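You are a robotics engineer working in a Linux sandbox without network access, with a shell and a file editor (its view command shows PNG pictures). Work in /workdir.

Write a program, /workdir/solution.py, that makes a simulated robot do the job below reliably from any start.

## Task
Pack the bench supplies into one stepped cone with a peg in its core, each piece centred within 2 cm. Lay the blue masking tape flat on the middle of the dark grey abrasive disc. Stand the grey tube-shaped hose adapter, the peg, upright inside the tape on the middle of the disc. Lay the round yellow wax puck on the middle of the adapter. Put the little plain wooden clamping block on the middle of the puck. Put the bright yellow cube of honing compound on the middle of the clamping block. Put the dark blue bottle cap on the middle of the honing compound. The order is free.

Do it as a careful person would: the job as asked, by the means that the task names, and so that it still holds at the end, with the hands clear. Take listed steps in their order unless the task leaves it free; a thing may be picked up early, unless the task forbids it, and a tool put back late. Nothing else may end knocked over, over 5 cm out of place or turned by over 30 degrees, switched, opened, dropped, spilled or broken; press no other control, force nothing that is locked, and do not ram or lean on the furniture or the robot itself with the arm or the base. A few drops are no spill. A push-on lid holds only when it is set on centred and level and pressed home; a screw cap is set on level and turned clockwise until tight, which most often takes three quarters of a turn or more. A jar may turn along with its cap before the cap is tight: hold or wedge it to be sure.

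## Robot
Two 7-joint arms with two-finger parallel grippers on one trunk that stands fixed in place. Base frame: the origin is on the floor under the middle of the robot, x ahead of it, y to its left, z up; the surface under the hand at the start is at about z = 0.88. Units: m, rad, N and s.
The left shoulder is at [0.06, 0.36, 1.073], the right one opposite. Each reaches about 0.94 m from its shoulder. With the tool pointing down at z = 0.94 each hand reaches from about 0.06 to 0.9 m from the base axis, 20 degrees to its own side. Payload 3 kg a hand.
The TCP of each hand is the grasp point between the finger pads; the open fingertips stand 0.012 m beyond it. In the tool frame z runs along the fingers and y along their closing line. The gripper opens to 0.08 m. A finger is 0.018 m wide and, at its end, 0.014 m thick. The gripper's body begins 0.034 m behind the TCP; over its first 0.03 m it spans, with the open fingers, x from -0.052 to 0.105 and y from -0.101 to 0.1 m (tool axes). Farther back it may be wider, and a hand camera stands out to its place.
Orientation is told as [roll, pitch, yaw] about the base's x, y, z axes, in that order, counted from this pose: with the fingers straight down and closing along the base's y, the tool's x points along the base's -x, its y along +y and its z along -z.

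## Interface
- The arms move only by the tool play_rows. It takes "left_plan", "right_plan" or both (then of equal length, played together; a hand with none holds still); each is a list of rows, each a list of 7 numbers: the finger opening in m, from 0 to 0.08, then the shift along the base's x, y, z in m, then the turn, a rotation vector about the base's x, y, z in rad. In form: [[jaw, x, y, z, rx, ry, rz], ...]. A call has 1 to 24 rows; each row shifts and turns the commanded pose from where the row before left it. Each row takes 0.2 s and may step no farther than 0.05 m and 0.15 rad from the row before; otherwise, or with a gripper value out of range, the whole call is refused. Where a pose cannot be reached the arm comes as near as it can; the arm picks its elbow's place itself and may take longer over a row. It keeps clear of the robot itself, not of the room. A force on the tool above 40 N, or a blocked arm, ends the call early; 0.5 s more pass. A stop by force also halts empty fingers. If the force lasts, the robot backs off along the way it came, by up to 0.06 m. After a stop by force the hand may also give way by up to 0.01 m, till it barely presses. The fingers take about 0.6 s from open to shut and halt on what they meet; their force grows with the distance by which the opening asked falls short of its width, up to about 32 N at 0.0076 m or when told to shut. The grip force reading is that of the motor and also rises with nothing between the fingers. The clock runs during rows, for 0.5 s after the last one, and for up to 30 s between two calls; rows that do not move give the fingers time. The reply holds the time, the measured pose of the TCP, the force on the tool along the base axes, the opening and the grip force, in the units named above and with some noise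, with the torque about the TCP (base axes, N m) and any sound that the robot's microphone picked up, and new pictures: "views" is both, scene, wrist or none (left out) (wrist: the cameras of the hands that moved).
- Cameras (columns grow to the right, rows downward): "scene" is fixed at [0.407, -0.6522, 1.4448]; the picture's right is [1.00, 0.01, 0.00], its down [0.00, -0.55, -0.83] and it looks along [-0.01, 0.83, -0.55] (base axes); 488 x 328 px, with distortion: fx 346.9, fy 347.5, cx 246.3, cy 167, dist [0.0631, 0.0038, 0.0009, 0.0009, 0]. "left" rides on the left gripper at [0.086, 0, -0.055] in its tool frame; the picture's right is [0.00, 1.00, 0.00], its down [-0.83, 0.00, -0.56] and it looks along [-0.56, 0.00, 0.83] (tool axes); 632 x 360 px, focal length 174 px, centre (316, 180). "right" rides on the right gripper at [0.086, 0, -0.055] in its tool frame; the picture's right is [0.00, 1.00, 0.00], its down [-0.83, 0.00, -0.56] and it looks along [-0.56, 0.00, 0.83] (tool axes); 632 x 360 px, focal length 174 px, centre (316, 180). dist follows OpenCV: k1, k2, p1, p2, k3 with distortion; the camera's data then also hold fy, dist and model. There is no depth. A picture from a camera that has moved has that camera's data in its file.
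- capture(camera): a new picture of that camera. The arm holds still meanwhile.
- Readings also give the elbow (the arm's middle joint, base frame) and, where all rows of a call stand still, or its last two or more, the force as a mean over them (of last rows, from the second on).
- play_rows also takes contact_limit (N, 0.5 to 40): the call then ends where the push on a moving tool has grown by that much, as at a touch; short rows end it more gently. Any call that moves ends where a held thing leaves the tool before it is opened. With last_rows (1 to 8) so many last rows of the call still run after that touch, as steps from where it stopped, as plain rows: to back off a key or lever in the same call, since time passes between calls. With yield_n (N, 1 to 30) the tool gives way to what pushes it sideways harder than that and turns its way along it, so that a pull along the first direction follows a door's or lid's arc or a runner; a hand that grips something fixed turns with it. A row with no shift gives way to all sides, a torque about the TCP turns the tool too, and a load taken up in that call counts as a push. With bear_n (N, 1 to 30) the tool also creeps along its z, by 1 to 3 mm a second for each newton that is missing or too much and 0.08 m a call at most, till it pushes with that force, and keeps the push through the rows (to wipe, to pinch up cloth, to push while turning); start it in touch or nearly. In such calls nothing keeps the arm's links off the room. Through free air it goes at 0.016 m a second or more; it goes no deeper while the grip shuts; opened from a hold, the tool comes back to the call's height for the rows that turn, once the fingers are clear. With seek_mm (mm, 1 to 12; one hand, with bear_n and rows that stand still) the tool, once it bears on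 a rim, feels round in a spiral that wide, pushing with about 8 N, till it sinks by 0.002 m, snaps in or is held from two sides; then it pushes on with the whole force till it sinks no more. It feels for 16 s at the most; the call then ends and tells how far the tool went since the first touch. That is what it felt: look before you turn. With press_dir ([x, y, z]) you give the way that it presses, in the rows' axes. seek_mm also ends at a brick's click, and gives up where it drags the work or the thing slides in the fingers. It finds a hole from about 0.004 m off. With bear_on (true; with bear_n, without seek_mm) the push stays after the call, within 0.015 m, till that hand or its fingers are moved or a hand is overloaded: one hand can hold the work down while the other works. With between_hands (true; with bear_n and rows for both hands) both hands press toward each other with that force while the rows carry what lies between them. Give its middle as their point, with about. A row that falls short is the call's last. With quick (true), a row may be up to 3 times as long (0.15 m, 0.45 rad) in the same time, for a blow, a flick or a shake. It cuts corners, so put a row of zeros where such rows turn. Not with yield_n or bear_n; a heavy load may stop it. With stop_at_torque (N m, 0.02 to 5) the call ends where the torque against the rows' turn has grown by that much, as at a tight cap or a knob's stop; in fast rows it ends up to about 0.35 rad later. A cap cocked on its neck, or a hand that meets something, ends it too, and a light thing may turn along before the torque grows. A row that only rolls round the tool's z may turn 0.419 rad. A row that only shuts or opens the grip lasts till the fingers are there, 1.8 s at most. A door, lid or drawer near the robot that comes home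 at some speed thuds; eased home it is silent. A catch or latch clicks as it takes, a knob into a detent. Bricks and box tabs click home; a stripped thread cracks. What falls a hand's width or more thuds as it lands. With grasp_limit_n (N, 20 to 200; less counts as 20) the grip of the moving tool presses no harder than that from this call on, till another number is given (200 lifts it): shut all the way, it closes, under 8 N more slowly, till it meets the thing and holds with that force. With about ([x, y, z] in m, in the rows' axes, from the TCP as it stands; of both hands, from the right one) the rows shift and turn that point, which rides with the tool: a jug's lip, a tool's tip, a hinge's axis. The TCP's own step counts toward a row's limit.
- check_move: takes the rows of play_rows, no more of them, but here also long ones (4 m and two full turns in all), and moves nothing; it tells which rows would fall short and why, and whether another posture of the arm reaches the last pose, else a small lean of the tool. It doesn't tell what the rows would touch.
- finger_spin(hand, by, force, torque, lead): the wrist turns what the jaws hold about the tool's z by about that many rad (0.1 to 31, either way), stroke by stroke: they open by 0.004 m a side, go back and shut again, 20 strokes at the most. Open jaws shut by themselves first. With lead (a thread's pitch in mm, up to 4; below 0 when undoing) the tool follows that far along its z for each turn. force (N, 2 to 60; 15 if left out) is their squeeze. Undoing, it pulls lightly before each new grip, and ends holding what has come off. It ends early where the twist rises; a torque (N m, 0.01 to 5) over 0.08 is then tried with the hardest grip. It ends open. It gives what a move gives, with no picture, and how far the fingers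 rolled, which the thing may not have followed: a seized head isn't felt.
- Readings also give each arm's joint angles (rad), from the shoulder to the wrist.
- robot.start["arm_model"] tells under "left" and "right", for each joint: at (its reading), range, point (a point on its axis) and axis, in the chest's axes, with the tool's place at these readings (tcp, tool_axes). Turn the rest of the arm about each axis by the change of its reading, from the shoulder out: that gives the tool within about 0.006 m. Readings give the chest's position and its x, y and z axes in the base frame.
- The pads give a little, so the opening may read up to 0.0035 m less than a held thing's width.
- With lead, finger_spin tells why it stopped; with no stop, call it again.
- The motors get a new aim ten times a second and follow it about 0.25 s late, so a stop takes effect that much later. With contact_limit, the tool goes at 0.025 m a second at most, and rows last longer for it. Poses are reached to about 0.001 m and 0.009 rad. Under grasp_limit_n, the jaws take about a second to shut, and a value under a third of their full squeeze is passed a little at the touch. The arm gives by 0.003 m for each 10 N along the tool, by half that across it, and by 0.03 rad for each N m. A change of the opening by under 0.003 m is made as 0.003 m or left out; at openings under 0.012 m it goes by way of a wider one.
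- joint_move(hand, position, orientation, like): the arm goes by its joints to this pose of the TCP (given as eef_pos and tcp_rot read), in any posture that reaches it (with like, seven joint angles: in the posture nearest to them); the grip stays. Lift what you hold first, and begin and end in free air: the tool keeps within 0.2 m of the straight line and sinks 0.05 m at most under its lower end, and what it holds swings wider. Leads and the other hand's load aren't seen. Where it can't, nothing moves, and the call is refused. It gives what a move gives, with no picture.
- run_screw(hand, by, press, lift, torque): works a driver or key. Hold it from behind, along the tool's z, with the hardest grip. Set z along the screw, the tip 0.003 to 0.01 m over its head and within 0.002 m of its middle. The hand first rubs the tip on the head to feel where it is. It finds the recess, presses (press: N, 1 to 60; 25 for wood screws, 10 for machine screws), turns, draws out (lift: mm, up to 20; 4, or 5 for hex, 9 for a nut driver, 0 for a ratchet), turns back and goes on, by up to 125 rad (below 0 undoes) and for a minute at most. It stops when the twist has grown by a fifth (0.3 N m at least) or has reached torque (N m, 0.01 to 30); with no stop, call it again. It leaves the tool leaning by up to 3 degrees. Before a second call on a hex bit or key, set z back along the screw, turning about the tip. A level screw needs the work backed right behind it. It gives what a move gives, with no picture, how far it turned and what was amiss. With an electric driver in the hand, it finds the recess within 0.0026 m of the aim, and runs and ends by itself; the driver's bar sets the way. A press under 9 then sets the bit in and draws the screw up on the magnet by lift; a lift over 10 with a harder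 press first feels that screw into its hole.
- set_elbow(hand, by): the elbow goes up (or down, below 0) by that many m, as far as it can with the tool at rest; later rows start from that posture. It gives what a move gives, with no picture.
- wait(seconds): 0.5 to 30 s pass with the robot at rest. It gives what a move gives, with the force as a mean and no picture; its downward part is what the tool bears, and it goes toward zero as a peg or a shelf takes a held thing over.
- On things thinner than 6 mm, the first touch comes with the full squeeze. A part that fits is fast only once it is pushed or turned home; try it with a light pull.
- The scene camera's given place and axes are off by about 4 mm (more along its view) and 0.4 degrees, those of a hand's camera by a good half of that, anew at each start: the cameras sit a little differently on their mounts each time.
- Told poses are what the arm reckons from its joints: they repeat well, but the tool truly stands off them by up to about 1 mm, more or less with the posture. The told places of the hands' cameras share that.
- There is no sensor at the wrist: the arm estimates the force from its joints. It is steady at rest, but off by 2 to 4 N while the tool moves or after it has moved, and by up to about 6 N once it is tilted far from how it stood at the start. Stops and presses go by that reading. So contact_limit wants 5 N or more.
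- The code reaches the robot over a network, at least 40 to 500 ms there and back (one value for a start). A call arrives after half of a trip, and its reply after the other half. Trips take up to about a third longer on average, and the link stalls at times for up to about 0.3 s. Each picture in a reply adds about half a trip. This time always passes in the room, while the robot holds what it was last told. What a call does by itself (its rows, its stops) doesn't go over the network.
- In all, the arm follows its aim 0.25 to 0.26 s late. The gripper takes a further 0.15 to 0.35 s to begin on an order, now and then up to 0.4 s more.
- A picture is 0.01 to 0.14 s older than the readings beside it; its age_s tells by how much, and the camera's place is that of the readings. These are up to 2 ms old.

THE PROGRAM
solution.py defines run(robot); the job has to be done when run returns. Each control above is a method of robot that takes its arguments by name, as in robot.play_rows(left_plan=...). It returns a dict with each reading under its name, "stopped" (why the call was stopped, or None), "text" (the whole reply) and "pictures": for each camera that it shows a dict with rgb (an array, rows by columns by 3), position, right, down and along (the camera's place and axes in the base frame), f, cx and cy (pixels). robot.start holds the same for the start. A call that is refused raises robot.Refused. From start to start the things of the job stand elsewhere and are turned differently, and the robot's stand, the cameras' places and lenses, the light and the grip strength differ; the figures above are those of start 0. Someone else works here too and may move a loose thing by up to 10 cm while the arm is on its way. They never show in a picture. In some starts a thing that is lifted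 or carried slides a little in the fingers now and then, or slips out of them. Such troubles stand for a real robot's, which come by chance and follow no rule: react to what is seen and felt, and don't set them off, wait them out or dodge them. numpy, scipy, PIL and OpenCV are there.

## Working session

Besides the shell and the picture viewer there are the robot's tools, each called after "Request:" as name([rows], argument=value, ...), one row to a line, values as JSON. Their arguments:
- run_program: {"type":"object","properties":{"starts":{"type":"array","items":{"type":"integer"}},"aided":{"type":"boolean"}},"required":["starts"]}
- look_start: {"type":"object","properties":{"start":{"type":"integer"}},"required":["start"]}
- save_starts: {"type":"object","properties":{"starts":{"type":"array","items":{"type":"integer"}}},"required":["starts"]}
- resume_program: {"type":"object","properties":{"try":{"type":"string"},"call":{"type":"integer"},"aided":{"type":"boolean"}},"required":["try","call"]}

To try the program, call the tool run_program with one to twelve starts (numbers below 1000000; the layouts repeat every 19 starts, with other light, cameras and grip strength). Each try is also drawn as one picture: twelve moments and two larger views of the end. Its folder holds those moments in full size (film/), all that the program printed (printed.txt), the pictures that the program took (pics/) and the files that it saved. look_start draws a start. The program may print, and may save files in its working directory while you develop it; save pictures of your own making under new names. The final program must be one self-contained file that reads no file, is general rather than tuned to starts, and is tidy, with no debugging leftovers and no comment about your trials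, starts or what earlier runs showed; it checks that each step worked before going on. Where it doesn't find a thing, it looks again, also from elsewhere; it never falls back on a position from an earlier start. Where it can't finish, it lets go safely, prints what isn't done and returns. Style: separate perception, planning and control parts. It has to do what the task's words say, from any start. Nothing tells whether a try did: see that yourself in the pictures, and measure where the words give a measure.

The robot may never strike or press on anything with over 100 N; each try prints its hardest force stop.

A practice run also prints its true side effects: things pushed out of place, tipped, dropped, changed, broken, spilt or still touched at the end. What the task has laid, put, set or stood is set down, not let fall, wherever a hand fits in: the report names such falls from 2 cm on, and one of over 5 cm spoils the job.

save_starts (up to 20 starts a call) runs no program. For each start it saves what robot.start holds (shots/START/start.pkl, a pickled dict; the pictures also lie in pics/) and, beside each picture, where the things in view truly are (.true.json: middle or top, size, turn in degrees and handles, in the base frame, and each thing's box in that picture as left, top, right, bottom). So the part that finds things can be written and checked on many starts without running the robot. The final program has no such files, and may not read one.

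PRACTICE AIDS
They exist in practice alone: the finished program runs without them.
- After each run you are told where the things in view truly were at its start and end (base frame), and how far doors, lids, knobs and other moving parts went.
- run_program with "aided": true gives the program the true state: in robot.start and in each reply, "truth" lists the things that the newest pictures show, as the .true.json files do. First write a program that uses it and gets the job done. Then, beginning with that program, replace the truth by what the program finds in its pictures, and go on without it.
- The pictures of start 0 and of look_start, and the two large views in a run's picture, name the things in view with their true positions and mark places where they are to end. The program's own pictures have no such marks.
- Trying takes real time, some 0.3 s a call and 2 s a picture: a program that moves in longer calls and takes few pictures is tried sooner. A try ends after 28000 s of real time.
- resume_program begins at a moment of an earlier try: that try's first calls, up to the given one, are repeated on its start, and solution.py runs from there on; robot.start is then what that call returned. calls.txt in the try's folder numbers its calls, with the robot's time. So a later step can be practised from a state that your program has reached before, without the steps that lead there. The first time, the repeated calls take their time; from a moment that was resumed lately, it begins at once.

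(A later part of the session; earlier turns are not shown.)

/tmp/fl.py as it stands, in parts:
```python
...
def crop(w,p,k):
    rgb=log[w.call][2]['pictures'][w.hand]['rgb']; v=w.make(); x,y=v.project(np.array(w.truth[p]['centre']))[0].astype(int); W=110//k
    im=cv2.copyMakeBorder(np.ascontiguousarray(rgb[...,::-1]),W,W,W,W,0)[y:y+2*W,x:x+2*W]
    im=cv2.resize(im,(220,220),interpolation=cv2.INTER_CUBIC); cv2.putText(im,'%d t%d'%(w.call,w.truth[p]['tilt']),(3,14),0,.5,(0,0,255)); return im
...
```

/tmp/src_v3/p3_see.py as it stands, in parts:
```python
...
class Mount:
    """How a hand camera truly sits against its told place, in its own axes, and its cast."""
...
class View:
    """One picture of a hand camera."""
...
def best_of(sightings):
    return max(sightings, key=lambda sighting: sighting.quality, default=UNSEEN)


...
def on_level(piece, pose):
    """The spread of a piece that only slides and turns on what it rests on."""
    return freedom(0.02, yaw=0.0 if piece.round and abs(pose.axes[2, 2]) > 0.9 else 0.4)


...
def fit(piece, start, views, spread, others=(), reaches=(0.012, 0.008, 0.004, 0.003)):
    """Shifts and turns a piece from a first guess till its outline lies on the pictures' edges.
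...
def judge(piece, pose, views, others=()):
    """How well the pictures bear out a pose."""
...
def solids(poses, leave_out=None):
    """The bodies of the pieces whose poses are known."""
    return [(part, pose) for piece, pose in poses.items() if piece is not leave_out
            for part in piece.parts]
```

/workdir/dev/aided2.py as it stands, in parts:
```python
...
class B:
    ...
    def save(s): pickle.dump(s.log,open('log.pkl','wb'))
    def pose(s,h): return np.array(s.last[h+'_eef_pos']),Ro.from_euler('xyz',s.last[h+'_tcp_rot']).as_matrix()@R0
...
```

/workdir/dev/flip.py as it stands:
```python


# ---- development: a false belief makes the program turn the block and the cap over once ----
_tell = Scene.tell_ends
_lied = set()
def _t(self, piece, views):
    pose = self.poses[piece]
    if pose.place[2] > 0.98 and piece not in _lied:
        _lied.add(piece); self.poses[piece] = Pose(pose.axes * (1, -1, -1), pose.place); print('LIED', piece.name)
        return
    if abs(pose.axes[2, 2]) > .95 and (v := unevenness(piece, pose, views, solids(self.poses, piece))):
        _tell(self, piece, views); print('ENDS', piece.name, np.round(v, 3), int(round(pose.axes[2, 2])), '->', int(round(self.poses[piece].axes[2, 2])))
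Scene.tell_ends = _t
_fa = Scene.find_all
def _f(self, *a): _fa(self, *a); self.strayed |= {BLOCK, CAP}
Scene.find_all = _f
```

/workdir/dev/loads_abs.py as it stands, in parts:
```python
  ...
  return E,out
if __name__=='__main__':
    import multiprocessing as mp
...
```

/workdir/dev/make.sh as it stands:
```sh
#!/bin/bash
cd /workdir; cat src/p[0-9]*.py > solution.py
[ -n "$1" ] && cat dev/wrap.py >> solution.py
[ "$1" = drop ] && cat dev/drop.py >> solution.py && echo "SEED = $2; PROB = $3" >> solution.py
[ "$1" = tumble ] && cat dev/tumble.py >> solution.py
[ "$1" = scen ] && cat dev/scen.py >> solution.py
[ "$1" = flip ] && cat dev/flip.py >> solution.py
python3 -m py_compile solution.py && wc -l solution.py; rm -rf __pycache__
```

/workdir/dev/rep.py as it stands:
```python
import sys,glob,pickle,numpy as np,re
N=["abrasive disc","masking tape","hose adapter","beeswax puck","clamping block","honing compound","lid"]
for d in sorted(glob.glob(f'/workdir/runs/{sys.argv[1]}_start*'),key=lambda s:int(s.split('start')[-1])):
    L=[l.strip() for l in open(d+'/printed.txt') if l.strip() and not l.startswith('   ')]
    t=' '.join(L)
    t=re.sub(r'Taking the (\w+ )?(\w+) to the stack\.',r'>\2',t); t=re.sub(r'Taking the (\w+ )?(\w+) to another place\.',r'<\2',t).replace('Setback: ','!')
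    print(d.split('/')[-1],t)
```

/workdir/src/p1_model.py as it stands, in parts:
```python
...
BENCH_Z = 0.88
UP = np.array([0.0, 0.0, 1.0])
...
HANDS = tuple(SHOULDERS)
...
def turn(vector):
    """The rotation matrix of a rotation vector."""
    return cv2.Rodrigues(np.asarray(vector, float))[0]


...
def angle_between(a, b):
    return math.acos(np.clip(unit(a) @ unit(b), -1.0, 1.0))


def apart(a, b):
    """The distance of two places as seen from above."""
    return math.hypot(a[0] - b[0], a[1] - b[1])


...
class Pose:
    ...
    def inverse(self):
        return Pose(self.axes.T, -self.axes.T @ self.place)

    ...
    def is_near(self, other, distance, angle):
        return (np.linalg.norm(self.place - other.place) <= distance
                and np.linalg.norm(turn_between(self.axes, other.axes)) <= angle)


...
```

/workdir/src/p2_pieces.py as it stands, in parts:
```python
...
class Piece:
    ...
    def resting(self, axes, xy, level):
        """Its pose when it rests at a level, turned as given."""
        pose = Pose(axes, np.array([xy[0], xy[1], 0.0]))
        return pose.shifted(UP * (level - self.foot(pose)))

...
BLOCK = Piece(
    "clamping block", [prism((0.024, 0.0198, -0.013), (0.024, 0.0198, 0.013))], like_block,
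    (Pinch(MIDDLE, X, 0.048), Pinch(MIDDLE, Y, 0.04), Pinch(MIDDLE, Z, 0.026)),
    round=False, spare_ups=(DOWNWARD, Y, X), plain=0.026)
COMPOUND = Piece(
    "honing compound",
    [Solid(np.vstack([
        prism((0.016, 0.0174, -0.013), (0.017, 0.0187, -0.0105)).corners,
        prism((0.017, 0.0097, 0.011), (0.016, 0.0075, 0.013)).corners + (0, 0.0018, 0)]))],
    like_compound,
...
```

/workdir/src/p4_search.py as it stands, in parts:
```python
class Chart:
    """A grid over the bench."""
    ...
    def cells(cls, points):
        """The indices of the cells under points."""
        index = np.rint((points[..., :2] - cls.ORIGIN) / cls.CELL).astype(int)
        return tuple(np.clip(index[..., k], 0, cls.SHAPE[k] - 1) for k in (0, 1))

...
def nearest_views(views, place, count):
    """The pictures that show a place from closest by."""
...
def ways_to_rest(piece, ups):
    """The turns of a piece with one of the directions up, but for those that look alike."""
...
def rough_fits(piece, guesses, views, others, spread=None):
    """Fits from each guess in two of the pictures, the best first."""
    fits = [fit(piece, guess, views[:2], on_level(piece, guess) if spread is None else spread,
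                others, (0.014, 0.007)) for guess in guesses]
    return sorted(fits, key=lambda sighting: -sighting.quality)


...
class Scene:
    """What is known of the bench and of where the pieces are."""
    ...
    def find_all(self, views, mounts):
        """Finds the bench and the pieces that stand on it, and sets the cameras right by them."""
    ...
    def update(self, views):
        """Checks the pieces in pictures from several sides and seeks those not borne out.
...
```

Request:
run_program(starts=[583205,583206,583207,583208,583209,583210,583211,583212])

```text
start 583205: the program ran to its end; ended at 305 s after 162 calls; force stops 0; side effects: none; picture: runs/028_start583205/film.png
truly, at the start (base frame, m): masking tape middle [0.469, 0.234, 0.892], turned 14.0 degrees; abrasive disc middle [0.45, 0.047, 0.884], turned -90.0 degrees; hose adapter middle [0.462, 0.4, 0.925], turned -14.0 degrees; beeswax puck middle [0.392, -0.128, 0.891], turned -52.0 degrees; clamping block middle [0.712, -0.071, 0.893], turned 19.0 degrees; honing compound middle [0.52, -0.067, 0.893], turned -3.0 degrees; lid middle [0.53, -0.233, 0.888], turned -90.0 degrees; worn carbide insert middle [0.629, 0.22, 0.954], turned -108.0 degrees; helical cutterhead middle [0.629, 0.23, 0.923], turned -90.0 degrees; cutterhead cradle middle [0.629, 0.22, 0.903], turned -90.0 degrees; brass brush middle [0.711, 0.219, 0.889], turned -87.0 degrees; carbide insert middle [0.612, -0.02, 0.885], turned -81.0 degrees; carbide insert middle [0.636, -0.02, 0.885], turned -63.0 degrees; insert tray middle [0.624, 0.0, 0.888], turned -90.0 degrees; walnut panel middle [0.659, -0.193, 0.889], turned -90.0 degrees; carbide insert middle [0.612, 0.02, 0.885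], turned -90.0 degrees
truly, at the end (base frame, m): masking tape middle [0.449, 0.047, 0.901], turned 15.0 degrees; abrasive disc middle [0.45, 0.047, 0.884], turned -90.0 degrees; hose adapter middle [0.45, 0.046, 0.934], turned -44.0 degrees; beeswax puck middle [0.45, 0.049, 0.99], turned -52.0 degrees; clamping block middle [0.449, 0.048, 1.014], turned -42.0 degrees; honing compound middle [0.449, 0.046, 1.04], turned -33.0 degrees; lid middle [0.449, 0.047, 1.061], turned -60.0 degrees; beech blank middle [0.424, -0.433, 0.9], turned -85.0 degrees; wax tin lid middle [0.554, -0.453, 0.916], turned -90.0 degrees; wax tin middle [0.554, -0.453, 0.899], turned -90.0 degrees; wooden mallet middle [0.544, -0.613, 0.91], turned 2.0 degrees; sanding block middle [0.634, -0.353, 0.895], turned -5.0 degrees
Taking the masking tape to the stack.
Taking the hose adapter to the stack.
Taking the wax puck to the stack.
Taking the clamping block to the stack.
Taking the honing compound to the stack.
Taking the bottle cap to the stack.
The stack is complete.

start 583206: the program ran to its end; ended at 537 s after 276 calls; force stops 0; side effects: none; picture: runs/028_start583206/film.png
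truly, at the start (base frame, m): masking tape middle [0.409, 0.249, 0.892], turned 88.0 degrees; abrasive disc middle [0.45, 0.11, 0.884], turned -90.0 degrees; hose adapter middle [0.523, 0.667, 0.925], turned 123.0 degrees; beeswax puck middle [0.384, -0.051, 0.891], turned 58.0 degrees; clamping block middle [0.554, -0.097, 0.893], turned 14.0 degrees; honing compound middle [0.455, -0.163, 0.893], turned 89.0 degrees; lid middle [0.53, -0.17, 0.888], turned -90.0 degrees; worn carbide insert middle [0.629, 0.22, 0.954], turned -108.0 degrees; helical cutterhead middle [0.629, 0.23, 0.923], turned -90.0 degrees; cutterhead cradle middle [0.629, 0.22, 0.903], turned -90.0 degrees; waterstone middle [0.624, 0.51, 0.898], turned -90.0 degrees; brass brush middle [0.711, 0.219, 0.889], turned -87.0 degrees; bench dog middle [0.784, 0.269, 0.891], turned -10.0 degrees; walnut panel middle [0.659, -0.13, 0.889], turned -90.0 degrees; bench chisel middle [0.709, 0.504, 0.891], turned 180.0 degrees; carbide insert middle [0.612, -0.02, 0.885], turned -81.0 degrees
truly, at the end (base frame, m): masking tape middle [0.45, 0.108, 0.901], turned 89.0 degrees; abrasive disc middle [0.45, 0.11, 0.884], turned -90.0 degrees; hose adapter middle [0.451, 0.109, 0.934], turned 63.0 degrees; beeswax puck middle [0.449, 0.108, 0.99], turned 58.0 degrees; clamping block middle [0.448, 0.108, 1.014], turned 44.0 degrees; honing compound middle [0.448, 0.109, 1.04], turned 126.0 degrees; lid middle [0.449, 0.107, 1.061], turned -90.0 degrees; beech blank middle [0.424, -0.37, 0.9], turned -85.0 degrees; wax tin lid middle [0.554, -0.39, 0.916], turned -90.0 degrees; wooden mallet middle [0.544, -0.55, 0.91], turned 2.0 degrees; wax tin middle [0.554, -0.39, 0.899], turned -90.0 degrees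; waterstone middle [0.624, 0.51, 0.898], turned -90.0 degrees; pine board middle [0.515, 0.89, 0.894], turned -90.0 degrees; bench chisel middle [0.709, 0.504, 0.891], turned 180.0 degrees
truly, parts that move: walnut peg slides from 0 (shut) to 20 (open) mm: 0 at the start, 0 to 0 on the way, 0 at the end
Taking the masking tape to the stack.
Taking the hose adapter to the stack.
Setback: the hose adapter is not where it was.
Taking the hose adapter to the stack.
Taking the wax puck to the stack.
Taking the clamping block to the stack.
Taking the honing compound to the stack.
Setback: the honing compound is not where it was.
Taking the honing compound to the stack.
Setback: the honing compound is not where it was.
Taking the honing compound to the stack.
Setback: the honing compound is not where it was.
Taking the honing compound to the stack.
The honing compound has slid in the fingers.
Setback: the honing compound slipped out of the fingers.
Taking the honing compound to the stack.
Taking the bottle cap to the stack.
The stack is complete.

start 583207: the program ran to its end; ended at 395 s after 193 calls; force stops 0; side effects: none; picture: runs/028_start583207/film.png
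truly, at the start (base frame, m): masking tape middle [0.4, 0.272, 0.892], turned -41.0 degrees; abrasive disc middle [0.425, 0.073, 0.884], turned 72.0 degrees; hose adapter middle [0.387, 0.409, 0.925], turned -103.0 degrees; beeswax puck middle [0.405, -0.259, 0.891], turned 72.0 degrees; clamping block middle [0.735, -0.104, 0.893], turned -121.0 degrees; honing compound middle [0.379, -0.155, 0.893], turned -66.0 degrees; lid middle [0.586, -0.28, 0.888], turned -90.0 degrees; worn carbide insert middle [0.629, 0.22, 0.954], turned -108.0 degrees; insert screw middle [0.629, 0.22, 0.951], turned -90.0 degrees; helical cutterhead middle [0.629, 0.23, 0.923], turned -90.0 degrees; walnut panel middle [0.715, -0.24, 0.889], turned -90.0 degrees; cutterhead cradle middle [0.629, 0.22, 0.903], turned -90.0 degrees; carbide insert middle [0.612, -0.02, 0.885], turned -81.0 degrees; carbide insert middle [0.636, -0.02, 0.885], turned -63.0 degrees; sanding block middle [0.69, -0.4, 0.895], turned -5.0 degrees; insert tray middle [0.624, 0.0, 0.888], turned -90.0 degrees
truly, at the end (base frame, m): masking tape middle [0.425, 0.073, 0.901], turned -40.0 degrees; abrasive disc middle [0.425, 0.073, 0.884], turned 72.0 degrees; hose adapter middle [0.425, 0.073, 0.934], turned -133.0 degrees; beeswax puck middle [0.424, 0.073, 0.99], turned 106.0 degrees; clamping block middle [0.424, 0.073, 1.014], turned -120.0 degrees; honing compound middle [0.423, 0.072, 1.04], turned -36.0 degrees; lid middle [0.424, 0.072, 1.061], turned -60.0 degrees; beech blank middle [0.48, -0.48, 0.9], turned -85.0 degrees; wax tin lid middle [0.61, -0.5, 0.916], turned -90.0 degrees; wax tin middle [0.61, -0.5, 0.899], turned -90.0 degrees; waterstone middle [0.624, 0.51, 0.898], turned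 -90.0 degrees; wooden mallet middle [0.6, -0.66, 0.91], turned 2.0 degrees; pine board middle [0.515, 0.89, 0.894], turned -90.0 degrees
Taking the masking tape to the stack.
Taking the hose adapter to the stack.
Taking the wax puck to the stack.
Setback: the wax puck is not where it was.
Taking the wax puck to the stack.
The wax puck has slid in the fingers.
Taking the clamping block to the stack.
Taking the honing compound to the stack.
The honing compound has slid in the fingers.
Taking the bottle cap to the stack.
The stack is complete.

start 583208: the program ran to its end; ended at 385 s after 201 calls; force stops 0; side effects: none; picture: runs/028_start583208/film.png
truly, at the start (base frame, m): masking tape middle [0.418, 0.177, 0.892], turned -172.0 degrees; abrasive disc middle [0.45, -0.064, 0.884], turned -5.0 degrees; hose adapter middle [0.327, 0.418, 0.925], turned -124.0 degrees; beeswax puck middle [0.364, -0.422, 0.891], turned -80.0 degrees; clamping block middle [0.613, -0.167, 0.893], turned -11.0 degrees; honing compound middle [0.312, -0.226, 0.893], turned 2.0 degrees; lid middle [0.48, -0.361, 0.888], turned -90.0 degrees; worn carbide insert middle [0.579, 0.17, 0.954], turned -108.0 degrees; insert screw middle [0.579, 0.17, 0.951], turned -90.0 degrees; helical cutterhead middle [0.579, 0.18, 0.923], turned -90.0 degrees; walnut panel middle [0.609, -0.321, 0.889], turned -90.0 degrees; carbide insert middle [0.562, -0.07, 0.885], turned -81.0 degrees; brass brush middle [0.661, 0.169, 0.889], turned -87.0 degrees; cutterhead cradle middle [0.579, 0.17, 0.903], turned -90.0 degrees; carbide insert middle [0.586, -0.07, 0.885], turned -63.0 degrees; bench dog middle [0.734, 0.22, 0.891], turned -10.0 degrees
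truly, at the end (base frame, m): masking tape middle [0.45, -0.065, 0.901], turned -171.0 degrees; abrasive disc middle [0.45, -0.064, 0.884], turned -5.0 degrees; hose adapter middle [0.451, -0.064, 0.934], turned 177.0 degrees; beeswax puck middle [0.449, -0.063, 0.99], turned -56.0 degrees; clamping block middle [0.449, -0.064, 1.014], turned -39.0 degrees; honing compound middle [0.45, -0.064, 1.04], turned 32.0 degrees; lid middle [0.448, -0.066, 1.061], turned -59.0 degrees; beech blank middle [0.374, -0.561, 0.9], turned -85.0 degrees; wax tin lid middle [0.504, -0.581, 0.916], turned -90.0 degrees; wax tin middle [0.504, -0.581, 0.899], turned -90.0 degrees; waterstone middle [0.574, 0.46, 0.898], turned -90.0 degrees; sanding block middle [0.584, -0.481, 0.895], turned -5.0 degrees; wooden mallet middle [0.494, -0.741, 0.91], turned 2.0 degrees; pine board middle [0.464, 0.84, 0.894], turned -90.0 degrees; low-angle block plane middle [0.634, 0.736, 0.906], turned -86.0 degrees; bench chisel middle [0.659, 0.454, 0.891], turned 180.0 degrees
Taking the masking tape to the stack.
Taking the hose adapter to the stack.
The hose adapter has slid in the fingers.
Taking the wax puck to the stack.
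Taking the clamping block to the stack.
Setback: the clamping block is not where it was.
Taking the clamping block to the stack.
Taking the honing compound to the stack.
Taking the bottle cap to the stack.
The stack is complete.

start 583209: the program ran to its end; ended at 349 s after 169 calls; force stops 0; side effects: none; picture: runs/028_start583209/film.png
truly, at the start (base frame, m): masking tape middle [0.451, 0.225, 0.892], turned -97.0 degrees; abrasive disc middle [0.382, 0.04, 0.884], turned -43.0 degrees; hose adapter middle [0.378, 0.473, 0.925], turned -7.0 degrees; beeswax puck middle [0.321, -0.19, 0.891], turned -162.0 degrees; clamping block middle [0.455, -0.169, 0.893], turned -26.0 degrees; honing compound middle [0.297, -0.32, 0.893], turned -96.0 degrees; lid middle [0.442, -0.23, 0.888], turned -90.0 degrees; worn carbide insert middle [0.579, 0.27, 0.954], turned -108.0 degrees; insert screw middle [0.579, 0.27, 0.951], turned -90.0 degrees; helical cutterhead middle [0.579, 0.28, 0.923], turned -90.0 degrees; cutterhead cradle middle [0.579, 0.27, 0.903], turned -90.0 degrees; brass brush middle [0.661, 0.269, 0.889], turned -87.0 degrees; walnut panel middle [0.571, -0.19, 0.889], turned -90.0 degrees; sanding block middle [0.546, -0.35, 0.895], turned -5.0 degrees; carbide insert middle [0.586, 0.07, 0.885], turned -72.0 degrees; bench dog middle [0.742, 0.159, 0.891], turned 5.0 degrees
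truly, at the end (base frame, m): masking tape middle [0.382, 0.039, 0.901], turned -100.0 degrees; abrasive disc middle [0.382, 0.04, 0.884], turned -43.0 degrees; hose adapter middle [0.383, 0.039, 0.934], turned -67.0 degrees; beeswax puck middle [0.381, 0.04, 0.99], turned -163.0 degrees; clamping block middle [0.38, 0.04, 1.014], turned -26.0 degrees; honing compound middle [0.381, 0.042, 1.04], turned -126.0 degrees; lid middle [0.381, 0.039, 1.061], turned -60.0 degrees; beech blank middle [0.336, -0.43, 0.9], turned -85.0 degrees; wax tin lid middle [0.466, -0.45, 0.916], turned -90.0 degrees; wax tin middle [0.466, -0.45, 0.899], turned -90.0 degrees; wooden mallet middle [0.456, -0.61, 0.91], turned 2.0 degrees; waterstone middle [0.574, 0.56, 0.898], turned -90.0 degrees; sanding block middle [0.546, -0.35, 0.895], turned -5.0 degrees; bench chisel middle [0.659, 0.554, 0.891], turned 180.0 degrees; worn carbide insert middle [0.579, 0.27, 0.954], turned -108.0 degrees; insert screw middle [0.579, 0.27, 0.951], turned -90.0 degrees
Taking the masking tape to the stack.
Taking the hose adapter to the stack.
Taking the wax puck to the stack.
Taking the clamping block to the stack.
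Taking the honing compound to the stack.
Taking the bottle cap to the stack.
The stack is complete.

start 583210: the program ran to its end; ended at 370 s after 194 calls; force stops 0; side effects: none; picture: runs/028_start583210/film.png
truly, at the start (base frame, m): masking tape middle [0.435, 0.098, 0.892], turned 99.0 degrees; abrasive disc middle [0.514, -0.095, 0.884], turned -85.0 degrees; hose adapter middle [0.484, 0.323, 0.925], turned -164.0 degrees; beeswax puck middle [0.707, -0.164, 0.891], turned -159.0 degrees; clamping block middle [0.415, -0.31, 0.893], turned 71.0 degrees; honing compound middle [0.556, -0.282, 0.893], turned -106.0 degrees; lid middle [0.58, -0.336, 0.888], turned -90.0 degrees; worn carbide insert middle [0.679, 0.22, 0.954], turned -108.0 degrees; insert screw middle [0.679, 0.22, 0.951], turned -90.0 degrees; helical cutterhead middle [0.679, 0.23, 0.923], turned -90.0 degrees; cutterhead cradle middle [0.679, 0.22, 0.903], turned -90.0 degrees; brass brush middle [0.761, 0.219, 0.889], turned -87.0 degrees; carbide insert middle [0.686, 0.02, 0.885], turned -72.0 degrees; carbide insert middle [0.662, 0.02, 0.885], turned -90.0 degrees; star wrench middle [0.79, 0.01, 0.889], turned -90.0 degrees; insert tray middle [0.674, 0.0, 0.888], turned -90.0 degrees
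truly, at the end (base frame, m): masking tape middle [0.513, -0.095, 0.901], turned 105.0 degrees; abrasive disc middle [0.514, -0.095, 0.884], turned -85.0 degrees; hose adapter middle [0.515, -0.094, 0.934], turned 166.0 degrees; beeswax puck middle [0.513, -0.095, 0.99], turned -69.0 degrees; clamping block middle [0.513, -0.095, 1.014], turned 101.0 degrees; honing compound middle [0.513, -0.095, 1.04], turned -75.0 degrees; lid middle [0.514, -0.095, 1.061], turned -60.0 degrees; beech blank middle [0.474, -0.536, 0.9], turned -85.0 degrees; wax tin lid middle [0.604, -0.556, 0.916], turned -90.0 degrees; wax tin middle [0.604, -0.556, 0.899], turned -90.0 degrees; wooden mallet middle [0.594, -0.716, 0.91], turned 2.0 degrees; sanding block middle [0.684, -0.456, 0.895], turned -5.0 degrees
Taking the masking tape to the stack.
Setback: the masking tape is not where it was.
Taking the masking tape to the stack.
Taking the hose adapter to the stack.
Taking the wax puck to the stack.
Taking the clamping block to the stack.
Taking the honing compound to the stack.
Taking the bottle cap to the stack.
The stack is complete.

start 583211: the program ran to its end; ended at 422 s after 248 calls; force stops 0; side effects: none; picture: runs/028_start583211/film.png
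truly, at the start (base frame, m): masking tape middle [0.424, 0.288, 0.892], turned 10.0 degrees; abrasive disc middle [0.433, 0.106, 0.884], turned -75.0 degrees; hose adapter middle [0.302, 0.608, 0.925], turned 82.0 degrees; beeswax puck middle [0.367, -0.134, 0.891], turned -3.0 degrees; clamping block middle [0.715, -0.094, 0.893], turned -35.0 degrees; honing compound middle [0.3, -0.353, 0.893], turned 108.0 degrees; lid middle [0.48, -0.183, 0.888], turned -90.0 degrees; worn carbide insert middle [0.579, 0.22, 0.954], turned -108.0 degrees; insert screw middle [0.579, 0.22, 0.951], turned -90.0 degrees; helical cutterhead middle [0.579, 0.23, 0.923], turned -90.0 degrees; walnut panel middle [0.609, -0.143, 0.889], turned -90.0 degrees; sanding block middle [0.584, -0.303, 0.895], turned -5.0 degrees; cutterhead cradle middle [0.579, 0.22, 0.903], turned -90.0 degrees; brass brush middle [0.661, 0.219, 0.889], turned -87.0 degrees; wax tin lid middle [0.504, -0.403, 0.916], turned -90.0 degrees; carbide insert middle [0.586, -0.02, 0.885], turned -63.0 degrees
truly, at the end (base frame, m): masking tape middle [0.433, 0.105, 0.901], turned 10.0 degrees; abrasive disc middle [0.433, 0.106, 0.884], turned -75.0 degrees; hose adapter middle [0.434, 0.105, 0.934], turned 22.0 degrees; beeswax puck middle [0.433, 0.107, 0.99], turned -3.0 degrees; clamping block middle [0.433, 0.104, 1.014], turned -23.0 degrees; honing compound middle [0.433, 0.104, 1.04], turned 77.0 degrees; lid middle [0.433, 0.107, 1.061], turned -90.0 degrees; beech blank middle [0.374, -0.383, 0.9], turned -85.0 degrees; wax tin lid middle [0.504, -0.403, 0.916], turned -90.0 degrees; wooden mallet middle [0.494, -0.563, 0.91], turned 2.0 degrees; wax tin middle [0.504, -0.403, 0.899],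 turned -90.0 degrees; waterstone middle [0.574, 0.51, 0.898], turned -90.0 degrees; bench chisel middle [0.659, 0.504, 0.891], turned 180.0 degrees; pine board middle [0.465, 0.89, 0.894], turned -90.0 degrees; sanding block middle [0.584, -0.303, 0.895], turned -5.0 degrees; bench chisel middle [0.705, 0.504, 0.891], turned 178.0 degrees
Taking the masking tape to the stack.
Taking the hose adapter to the stack.
Taking the wax puck to the stack.
Taking the clamping block to the stack.
Setback: the clamping block slipped out of the fingers.
Taking the clamping block to the stack.
Setback: the clamping block slipped out of the fingers.
Taking the clamping block to the stack.
The clamping block has slid in the fingers.
Taking the honing compound to the stack.
Taking the bottle cap to the stack.
The stack is complete.

start 583212: the program ran to its end; ended at 308 s after 171 calls; force stops 0; side effects: none; picture: runs/028_start583212/film.png
truly, at the start (base frame, m): masking tape middle [0.437, 0.393, 0.892], turned 96.0 degrees; abrasive disc middle [0.46, 0.13, 0.884], turned -92.0 degrees; hose adapter middle [0.49, 0.592, 0.925], turned 88.0 degrees; beeswax puck middle [0.376, -0.059, 0.891], turned -122.0 degrees; clamping block middle [0.48, -0.103, 0.893], turned 66.0 degrees; honing compound middle [0.466, -0.177, 0.893], turned -151.0 degrees; lid middle [0.53, -0.175, 0.888], turned -90.0 degrees; worn carbide insert middle [0.629, 0.27, 0.954], turned -108.0 degrees; helical cutterhead middle [0.629, 0.28, 0.923], turned -90.0 degrees; cutterhead cradle middle [0.629, 0.27, 0.903], turned -90.0 degrees; carbide insert middle [0.612, 0.03, 0.885], turned -81.0 degrees; carbide insert middle [0.636, 0.03, 0.885], turned -63.0 degrees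; walnut panel middle [0.659, -0.135, 0.889], turned -90.0 degrees; insert tray middle [0.624, 0.05, 0.888], turned -90.0 degrees; carbide insert middle [0.612, 0.07, 0.885], turned -90.0 degrees; carbide insert middle [0.636, 0.07, 0.885], turned -72.0 degrees
truly, at the end (base frame, m): masking tape middle [0.459, 0.131, 0.901], turned 68.0 degrees; abrasive disc middle [0.46, 0.13, 0.884], turned -92.0 degrees; hose adapter middle [0.461, 0.13, 0.934], turned 27.0 degrees; beeswax puck middle [0.46, 0.132, 0.99], turned -125.0 degrees; clamping block middle [0.46, 0.131, 1.014], turned 68.0 degrees; honing compound middle [0.459, 0.131, 1.04], turned -120.0 degrees; lid middle [0.46, 0.131, 1.061], turned -90.0 degrees; beech blank middle [0.424, -0.375, 0.9], turned -85.0 degrees; wax tin lid middle [0.554, -0.395, 0.916], turned -90.0 degrees; wooden mallet middle [0.544, -0.555, 0.91], turned 2.0 degrees; wax tin middle [0.554, -0.395, 0.899], turned -90.0 degrees; waterstone middle [0.624, 0.56, 0.898], turned -90.0 degrees; bench chisel middle [0.709, 0.554, 0.891], turned 180.0 degrees
Taking the masking tape to the stack.
Taking the hose adapter to the stack.
Taking the wax puck to the stack.
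Taking the clamping block to the stack.
Taking the honing compound to the stack.
Taking the bottle cap to the stack.
The stack is complete.
```

```bash
cd /workdir; d=runs/028_start583206; grep -n "capture" $d/calls.txt | awk '{print $1,$2,$3,$4}' | tr '\n' ';' | cut -c1-2600; echo; head -3 $d/calls.txt | cut -c1-200
```

```text
3:3 6.0 s capture;5:5 8.8 s capture;7:7 13.1 s capture;9:9 16.0 s capture;11:11 20.1 s capture;13:13 22.7 s capture;15:15 26.8 s capture;17:17 29.5 s capture;20:20 35.9 s capture;22:22 39.3 s capture;24:24 44.3 s capture;26:26 47.2 s capture;28:28 51.3 s capture;30:30 54.5 s capture;32:32 59.4 s capture;34:34 62.0 s capture;38:38 98.9 s capture;40:40 101.2 s capture;43:43 105.6 s capture;45:45 108.8 s capture;51:51 117.9 s capture;56:56 130.4 s capture;58:58 132.7 s capture;62:62 139.9 s capture;64:64 143.4 s capture;66:66 147.0 s capture;68:68 150.5 s capture;72:72 166.5 s capture;74:74 168.6 s capture;77:77 173.9 s capture;79:79 178.3 s capture;81:81 182.4 s capture;83:83 185.8 s capture;89:89 195.8 s capture;91:91 199.2 s capture;93:93 202.7 s capture;95:95 206.3 s capture;97:97 209.8 s capture;103:103 225.7 s capture;105:105 228.1 s capture;108:108 233.6 s capture;110:110 235.9 s capture;112:112 239.2 s capture;118:118 247.8 s capture;122:122 252.7 s capture;124:124 255.2 s capture;127:127 260.1 s capture;129:129 262.6 s capture;131:131 265.2 s capture;133:133 268.1 s capture;139:139 277.3 s capture;143:143 282.4 s capture;145:145 284.9 s capture;149:149 293.4 s capture;151:151 296.9 s capture;153:153 300.6 s capture;155:155 304.0 s capture;161:161 319.2 s capture;163:163 321.5 s capture;167:167 329.6 s capture;169:169 333.1 s capture;171:171 336.7 s capture;173:173 340.2 s capture;179:179 353.7 s capture;181:181 356.0 s capture;185:185 364.9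 s capture;187:187 368.4 s capture;189:189 372.1 s capture;191:191 375.7 s capture;195:195 382.2 s capture;197:197 384.5 s capture;200:200 389.4 s capture;202:202 393.4 s capture;208:208 405.1 s capture;210:210 408.6 s capture;212:212 412.2 s capture;214:214 415.7 s capture;220:220 437.0 s capture;222:222 439.6 s capture;225:225 444.6 s capture;227:227 447.6 s capture;229:229 450.9 s capture;235:235 460.0 s capture;237:237 462.5 s capture;239:239 465.9 s capture;241:241 469.6 s capture;243:243 473.1 s capture;249:249 488.8 s capture;251:251 491.3 s capture;254:254 495.7 s capture;256:256 499.4 s capture;258:258 502.6 s capture;260:260 504.9 s capture;266:266 513.6 s capture;268:268 517.8 s capture;270:270 521.3 s capture;272:272 525.0 s capture;274:274 528.5 s capture;

1 3.7 s play_rows
2 5.8 s play_rows
3 6.0 s capture
```

```bash
cd /workdir; d=runs/028_start583206; ls $d/pics | grep png | awk -F_ '$1>=155 && $1<=245' | tr '\n' ' '; python3 - <<'EOF'
import glob,os
from PIL import Image, ImageDraw
d='/workdir/runs/028_start583206/pics'
fs=sorted(glob.glob(d+'/*.png'))
print(len(fs))
# pictures follow the captures in order
caps=[int(l.split()[0]) for l in open(d+'/../calls.txt') if 'capture' in l]
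fs=[f for f in fs if not os.path.basename(f).startswith('000')]
print(len(caps),len(fs))
m=dict(zip(caps,fs))
sel=[143,145,161,163,179,181,195,197,200,202,220,222]
W=Image.new('RGB',(4*320,3*260))
for i,c in enumerate(sel):
    im=Image.open(m[c]).crop((156,80,476,340)); ImageDraw.Draw(im).text((3,3),str(c),fill='red'); W.paste(im,((i%4)*320,(i//4)*260))
W.save('/workdir/dev/z.png')
EOF
```

```text
157_right.png 159_right.png 161_right.png 168_right.png 172_right.png 174_right.png 179_right.png 181_right.png 183_right.png 185_right.png 192_left.png 194_left.png 199_left.png 201_left.png 203_left.png 205_left.png 212_right.png 214_right.png 218_right.png 221_right.png 223_right.png 225_right.png 229_right.png 231_right.png 235_right.png 237_right.png 243_right.png 245_right.png 101
98 98
```

View /workdir/dev/z.png

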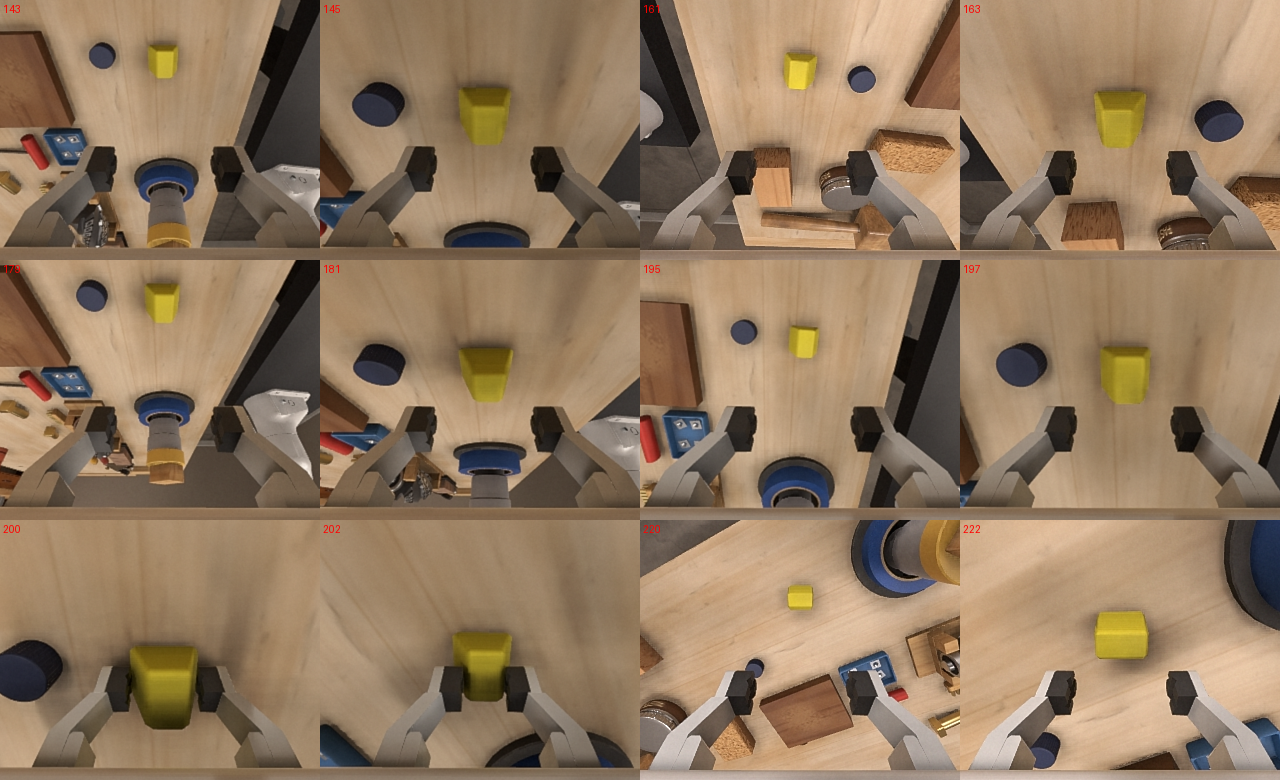

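```bash
cd /workdir; dev/make.sh dev
```

```text
1914 solution.py
```

Request:
run_program(starts=[583206], aided=true)

```text
start 583206: the program ran to its end; ended at 293 s after 166 calls; force stops 0; side effects: none; picture: runs/029_start583206/film.png
truly, at the start (base frame, m): masking tape middle [0.409, 0.249, 0.892], turned 88.0 degrees; abrasive disc middle [0.45, 0.11, 0.884], turned -90.0 degrees; hose adapter middle [0.523, 0.667, 0.925], turned 123.0 degrees; beeswax puck middle [0.384, -0.051, 0.891], turned 58.0 degrees; clamping block middle [0.554, -0.097, 0.893], turned 14.0 degrees; honing compound middle [0.455, -0.163, 0.893], turned 89.0 degrees; lid middle [0.53, -0.17, 0.888], turned -90.0 degrees; worn carbide insert middle [0.629, 0.22, 0.954], turned -108.0 degrees; helical cutterhead middle [0.629, 0.23, 0.923], turned -90.0 degrees; cutterhead cradle middle [0.629, 0.22, 0.903], turned -90.0 degrees; waterstone middle [0.624, 0.51, 0.898], turned -90.0 degrees; brass brush middle [0.711, 0.219, 0.889], turned -87.0 degrees; bench dog middle [0.784, 0.269, 0.891], turned -10.0 degrees; walnut panel middle [0.659, -0.13, 0.889], turned -90.0 degrees; bench chisel middle [0.709, 0.504, 0.891], turned 180.0 degrees; carbide insert middle [0.612, -0.02, 0.885], turned -81.0 degrees
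truly, at the end (base frame, m): masking tape middle [0.45, 0.109, 0.901], turned 89.0 degrees; abrasive disc middle [0.45, 0.11, 0.884], turned -90.0 degrees; hose adapter middle [0.451, 0.11, 0.934], turned 64.0 degrees; beeswax puck middle [0.45, 0.108, 0.99], turned 58.0 degrees; clamping block middle [0.449, 0.107, 1.014], turned 44.0 degrees; honing compound middle [0.45, 0.107, 1.04], turned 148.0 degrees; lid middle [0.448, 0.107, 1.061], turned -60.0 degrees; beech blank middle [0.424, -0.37, 0.9], turned -85.0 degrees; wax tin lid middle [0.554, -0.39, 0.916], turned -90.0 degrees; wooden mallet middle [0.544, -0.55, 0.91], turned 2.0 degrees; wax tin middle [0.554, -0.39, 0.899], turned -90.0 degrees; waterstone middle [0.624, 0.51, 0.898], turned -90.0 degrees; pine board middle [0.515, 0.89, 0.894], turned -90.0 degrees; bench chisel middle [0.709, 0.504, 0.891], turned 180.0 degrees
truly, parts that move: walnut peg slides from 0 (shut) to 20 (open) mm: 0 at the start, 0 to 0 on the way, 0 at the end
```

```bash
cd /workdir; dev/make.sh; cmp solution.py dev/solution_v2.py && echo restored; python3 dev/rep.py 029 | cut -c1-600; grep -v '^$' runs/029_start583206/printed.txt | grep -i "compound\|reach_round" | tail -n +1 | awk '/Taking the honing/{f=1} f' | cut -c1-170 | head -40
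```

```text
1864 solution.py
restored
029_start583206 >tape >adapter >puck >block >compound The honing compound has slid in the fingers. >cap The stack is complete.
Taking the honing compound to the stack.
      confirm honing compound SEEN [ 0.456  -0.1631  0.893 ] q1.00
   #119 t217.8 _command<follow<reach_round r n7 [0.4556, -0.1632, 0.9356] [-0.002, -0.004, -0.019] F [0.6, 3.6, 1.6] o 0.0544  
      confirm honing compound SEEN [ 0.4564 -0.1633  0.893 ] q1.00
   #121 t220.9 _command<follow<reach_round r n10 [0.4569, -0.1631, 0.8941] [0.007, 0.005, -0.028] F [0.9, 3.8, -0.2] o 0.0544  
      confirm honing compound SEEN [ 0.4567 -0.1623  0.893 ] q0.94
      truth honing compound [0.413, -0.039, 0.893] 116.0 0 [0.88, 0.906]
The honing compound has slid in the fingers.
      truth honing compound [0.427, 0.016, 1.035] 128.0 1 [1.022, 1.049]
      truth honing compound [0.449, 0.106, 1.061] 147.0 4 [1.046, 1.075]
      truth honing compound [0.449, 0.106, 1.046] 148.0 3 [1.032, 1.061]
      truth honing compound [0.449, 0.106, 1.041] 148.0 3 [1.027, 1.055]
      truth honing compound [0.45, 0.107, 1.04] 148.0 0 [1.027, 1.053]
      confirm honing compound SEEN [0.4504 0.1071 1.0396] q0.99
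   #140 t249.0 _command<follow<reach_round r n8 [0.5314, -0.17, 0.9266] [-0.005, -0.003, 0.024] F [-0.4, 3.4, 1.4] o 0.0483  
   #142 t251.7 _command<follow<reach_round r n8 [0.5321, -0.1709, 0.8928] [0.003, 0.005, 0.024] F [1.5, 4.1, -1.0] o 0.0483  
      confirm honing compound SEEN [0.4501 0.1069 1.0396] q0.96
      confirm honing compound SEEN [0.45   0.1068 1.0396] q0.98
      confirm honing compound SEEN [0.4504 0.1061 1.0396] q0.97
```

```bash
cd /workdir; cat > dev/offline.py <<'EOF'
import sys,glob,os,json,numpy as np
sys.path.insert(0,'/workdir/dev')
from PIL import Image
S={}; exec(compile(''.join(open(f).read() for f in sorted(glob.glob('/workdir/src/p[0-9]*.py'))),'sol','exec'),S)
globals().update(S)
CAM=Pose(Rotation.from_matrix(np.array([[0,1,0],[-0.829,0,-0.559],[-0.559,0,0.829]]).T).as_matrix(),np.array([0.086,0,-0.055]))
def load(d):
    caps=[int(l.split()[0]) for l in open(d+'/calls.txt') if 'capture' in l]
    fs=[f for f in sorted(glob.glob(d+'/pics/*.png')) if not os.path.basename(f).startswith('000')]
    mounts={h:Mount() for h in HANDS}
    def view(c,opening=0.08):
        f=dict(zip(caps,fs))[c]; j=json.load(open(f[:-4]+'.json')); j['rgb']=np.array(Image.open(f).convert('RGB'))
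        ax=Rotation.from_matrix(np.array([j['right'],j['down'],j['along']]).T).as_matrix()
        tool=Pose(ax,np.array(j['position']))@CAM.inverse()
        return View(j,mounts['left' if 'left' in os.path.basename(f) else 'right'],tool,opening)
    return caps,view,mounts
EOF
cat > /tmp/o1.py <<'EOF'
exec(open('/workdir/dev/offline.py').read())
caps,view,mounts=load('/workdir/runs/028_start583206')
sc=Scene(); vs=[view(c) for c in caps[:16]]; sc.find_all(vs,list(mounts.values()))
def yaw(p): return round(math.degrees(math.atan2(p.axes[1,0],p.axes[0,0])))
p=sc.poses[COMPOUND]; print('survey',p.place.round(4),yaw(p))
near=nearest_views(vs,p.place,5)
for a in range(0,360,90):
    g=Pose(turn(UP*math.radians(a))@p.axes,p.place); s=fit(COMPOUND,g,near,on_level(COMPOUND,g)); print(a,yaw(s.pose),round(s.quality,2))
i,j=Chart.cells(p.place); print((sc.clutter[i-16:i+17:2,j-16:j+17:2]>0).astype(int))
for c in (143,145,161,163,179,181,195,197):
    v=view(c,0.055); t=v.tool
    print(c,'tool',t.place.round(3),'lean',round(math.degrees(angle_between(t.axes[:,2],-UP))),'line',t.axes[:,1].round(2),[ (yaw(s.pose),round(s.quality,2),s.pose.place[:2].round(3).tolist()) for a in (0,90,180,270) for g in [Pose(turn(UP*math.radians(a))@p.axes,p.place)] for s in [fit(COMPOUND,g,[v],on_level(COMPOUND,g))]])
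EOF
python3 /tmp/o1.py
```

```text
survey [ 0.4565 -0.1651  0.893 ] 179
0 179 0.7
90 -91 0.93
180 -1 0.7
270 89 0.99
[[0 0 0 0 0 0 0 0 0 0 0 0 0 0 0 0 0]
 [0 0 0 0 0 0 0 0 0 0 0 0 0 0 0 0 0]
 [0 0 0 0 0 0 0 0 0 0 0 0 0 0 0 0 0]
 [0 0 0 0 0 0 0 0 0 0 0 0 0 0 0 0 0]
 [0 0 0 0 0 0 0 0 0 0 0 0 0 0 0 0 0]
 [0 0 0 0 0 0 0 0 0 0 0 0 0 0 0 0 0]
 [0 0 0 0 0 0 0 0 0 0 0 0 0 0 0 0 0]
 [0 0 0 0 0 0 0 0 0 0 0 0 0 0 0 0 0]
 [0 0 0 0 0 0 0 0 0 0 0 0 0 0 0 0 0]
 [0 0 0 0 0 0 0 0 0 0 0 0 0 0 0 0 0]
 [0 0 0 0 0 0 0 0 0 0 0 0 0 0 0 0 0]
 [0 0 0 0 0 0 0 0 0 0 0 0 0 0 0 0 0]
 [0 0 0 0 0 0 0 0 0 0 0 0 0 0 0 0 0]
 [0 0 0 0 0 0 0 0 0 0 0 0 0 0 0 0 0]
 [0 0 0 0 0 0 0 0 0 0 0 0 0 0 0 0 0]
 [0 0 0 0 0 0 0 0 0 0 0 0 0 0 0 0 0]
 [0 0 0 0 0 0 0 0 0 0 0 0 0 0 0 0 0]]
143 tool [ 0.457 -0.166  1.047] lean 0 line [-1.    0.02  0.  ] [(179, np.float64(0.78), [0.456, -0.162]), (-91, np.float64(0.94), [0.456, -0.163]), (-1, np.float64(0.74), [0.456, -0.162]), (89, np.float64(1.0), [0.456, -0.164])]
145 tool [ 0.456 -0.162  0.937] lean 0 line [-1.    0.01 -0.01] [(179, np.float64(0.52), [0.456, -0.162]), (-91, np.float64(0.86), [0.455, -0.163]), (-1, np.float64(0.54), [0.456, -0.162]), (89, np.float64(0.99), [0.455, -0.163])]
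161 tool [ 0.457 -0.163  1.023] lean 0 line [ 1.    0.07 -0.  ] [(179, np.float64(0.72), [0.455, -0.165]), (-91, np.float64(0.94), [0.456, -0.163]), (-2, np.float64(0.77), [0.455, -0.165]), (89, np.float64(1.0), [0.456, -0.163])]
163 tool [ 0.456 -0.166  0.936] lean 0 line [ 1.   -0.01  0.  ] [(178, np.float64(0.54), [0.455, -0.165]), (-92, np.float64(0.88), [0.455, -0.163]), (-1, np.float64(0.53), [0.456, -0.165]), (88, np.float64(1.0), [0.455, -0.163])]
179 tool [ 0.455 -0.176  1.034] lean 15 line [-1.    0.01 -0.  ] [(178, np.float64(0.73), [0.456, -0.162]), (-91, np.float64(0.93), [0.455, -0.164]), (-2, np.float64(0.7), [0.456, -0.162]), (89, np.float64(0.99), [0.456, -0.164])]
181 tool [ 0.456 -0.174  0.936] lean 15 line [-1.    0.03 -0.01] [(179, np.float64(0.48), [0.456, -0.16]), (-91, np.float64(0.84), [0.455, -0.162]), (-1, np.float64(0.58), [0.456, -0.16]), (89, np.float64(0.99), [0.455, -0.162])]
195 tool [ 0.457 -0.15   1.035] lean 14 line [-1.   -0.06 -0.  ] [(179, np.float64(0.8), [0.457, -0.161]), (-91, np.float64(0.94), [0.456, -0.163]), (-2, np.float64(0.78), [0.457, -0.161]), (88, np.float64(0.99), [0.456, -0.163])]
197 tool [ 0.457 -0.15   0.936] lean 15 line [-1.    0.02 -0.  ] [(178, np.float64(0.6), [0.456, -0.162]), (-91, np.float64(0.88), [0.455, -0.164]), (-2, np.float64(0.57), [0.456, -0.162]), (89, np.float64(0.98), [0.455, -0.164])]
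```

```bash
cd /workdir; nproc; ls shots | tr '\n' ' ' | cut -c1-200; echo; ls shots/1 shots/1/pics 2>/dev/null | tr '\n' ' '; cat > /tmp/o2.py <<'EOF'
exec(open('/workdir/dev/offline.py').read())
import multiprocessing as mp, time
cv2.setNumThreads(1)
def truth(n):
    T={}
    for f in glob.glob(f'/workdir/shots/{n%19}/**/*.true.json',recursive=True):
        j=json.load(open(f)); j=j if isinstance(j,list) else next(v for v in j.values() if isinstance(v,list))
        for t in j: T[t['name']]=t
    return T
def one(d):
    try:
        caps,view,mounts=load(d)
        t0=time.process_time()
        sc=Scene(); vs=[view(c) for c in caps[:16]]; sc.find_all(vs,list(mounts.values()))
        T=truth(int(d.split('start')[-1])); out=[]
        for pc,n,per in ((BLOCK,'clamping block',180),(COMPOUND,'honing compound',360)):
            p=sc.poses.get(pc)
            if p is None: out+=[999,0,0]; continue
            y=math.degrees(math.atan2(p.axes[1,0],p.axes[0,0]))
            out+=[round((y-T[n]['yaw']+per/2)%per-per/2),round(1000*apart(p.place,T[n]['centre']),1),round(float(judge(pc,p,nearest_views(vs,p.place,5),solids(sc.poses,pc)).quality),2)]
        return d.split('/')[-1],out,len(sc.poses),time.process_time()-t0
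    except Exception as e: return d,repr(e),0,0
if __name__=='__main__':
    ds=[d for k in ('013','015','016','024','025','026','027','028') for d in sorted(glob.glob(f'/workdir/runs/{k}_start*'))]
    with mp.Pool(min(8,os.cpu_count())) as P: R=P.map(one,ds,1)
    good=[r for r in R if not isinstance(r[1],str)]
    for r in R:
        if isinstance(r[1],str) or abs(r[1][0])>8 or abs(r[1][3])>8 or r[2]<7: print(r[:3])
    A=np.array([r[1] for r in good]); print(len(good),'min q',A[:,2].min(),A[:,5].min(),'max mm',A[:,1].max(),A[:,4].max(),'cpu',np.mean([r[3] for r in good]).round(1))
EOF
OMP_NUM_THREADS=1 OPENBLAS_NUM_THREADS=1 timeout 560 python3 /tmp/o2.py
```

```text
2
0 1 10 11 12 13 14 15 16 17 18 19 2 3 4 5 6 7 8 9 

shots/1: pics start.pkl  shots/1/pics: 000_left.json 000_left.png 000_left.true.json 000_right.json 000_right.png 000_right.true.json 000_scene.json 000_scene.png 000_scene.true.json 
```

```bash
cd /workdir; cat > /tmp/o3.py <<'EOF'
exec(open('/tmp/o2.py').read().split('def one')[0])
def new_fit_on_bench(piece, place, ups, views, others):
    guesses = [piece.resting(axes, place, BENCH_Z) for axes in ways_to_rest(piece, ups)]
    starts=[]
    for rough in rough_fits(piece, guesses, views, others):
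        if not any(rough.pose.is_near(s,0.01,0.4) for s in starts): starts.append(rough.pose)
    return best_of(fit(piece, s, views, on_level(piece, s), others) for s in starts[:4])
def one(d):
    caps,view,mounts=load(d)
    T=truth(int(d.split('start')[-1])); vs=[view(c) for c in caps[:16]]
    out=[]
    for pc,n,per in ((BLOCK,'clamping block',180),(COMPOUND,'honing compound',360)):
        for off in ((0.003,0.002,0),(-0.002,-0.003,0)):
            place=np.array(T[n]['centre'])+off; near=nearest_views(vs,place,5)
            for f in (fit_on_bench,new_fit_on_bench):
                p=f(pc,place,pc.ups[:1],near,[]).pose
                y=math.degrees(math.atan2(p.axes[1,0],p.axes[0,0]))
                out.append(round((y-T[n]['yaw']+per/2)%per-per/2))
    if max(map(abs,out))>10: print(d.split('/')[-1],out,flush=True)
    return out
if __name__=='__main__':
    ds=[d for k in ('013','015','016','024','025','026','027','028') for d in sorted(glob.glob(f'/workdir/runs/{k}_start*'))]
    with mp.Pool(2) as P: R=np.abs(P.map(one,ds,1))
    print(len(R),'quarter',((R>20)&(R<160)).sum(0),'half',(R>=160).sum(0))
EOF
time OMP_NUM_THREADS=1 OPENBLAS_NUM_THREADS=1 timeout 570 python3 /tmp/o3.py
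```

```text
013_start116 [1, 1, 1, 1, -178, -178, -178, -178]
015_start124 [0, 0, 0, -1, 177, -2, -91, -2]
016_start1280 [0, 0, 0, 0, -177, -177, -177, -177]
024_start2010 [0, 0, 0, 0, -180, -180, 180, 180]
024_start2015 [0, 0, 0, 0, -177, -177, -176, -176]
024_start2016 [0, 0, 0, 0, -179, -179, -179, -179]
025_start2018 [1, 1, 1, 1, -178, -178, 180, -177]
025_start2024 [0, 0, 0, 0, -180, -180, -180, -180]
026_start2028 [-1, -1, -1, 2, -179, -179, -179, -179]
027_start47111 [0, 0, 0, 0, -179, -179, -179, -179]
027_start47115 [0, 0, 1, 1, 180, 180, 180, 180]
027_start47117 [1, 3, 1, 1, -179, -179, -179, -179]
028_start583206 [0, 0, 0, 0, 82, 0, 180, 180]
028_start583209 [-1, -1, -1, -1, 0, 0, 0, -177]
64 quarter [0 0 0 0 1 0 1 0] half [ 0  0  0  0 12 11 12 13]
real	1m54.060s
user	3m36.711s
sys	0m3.569s
```

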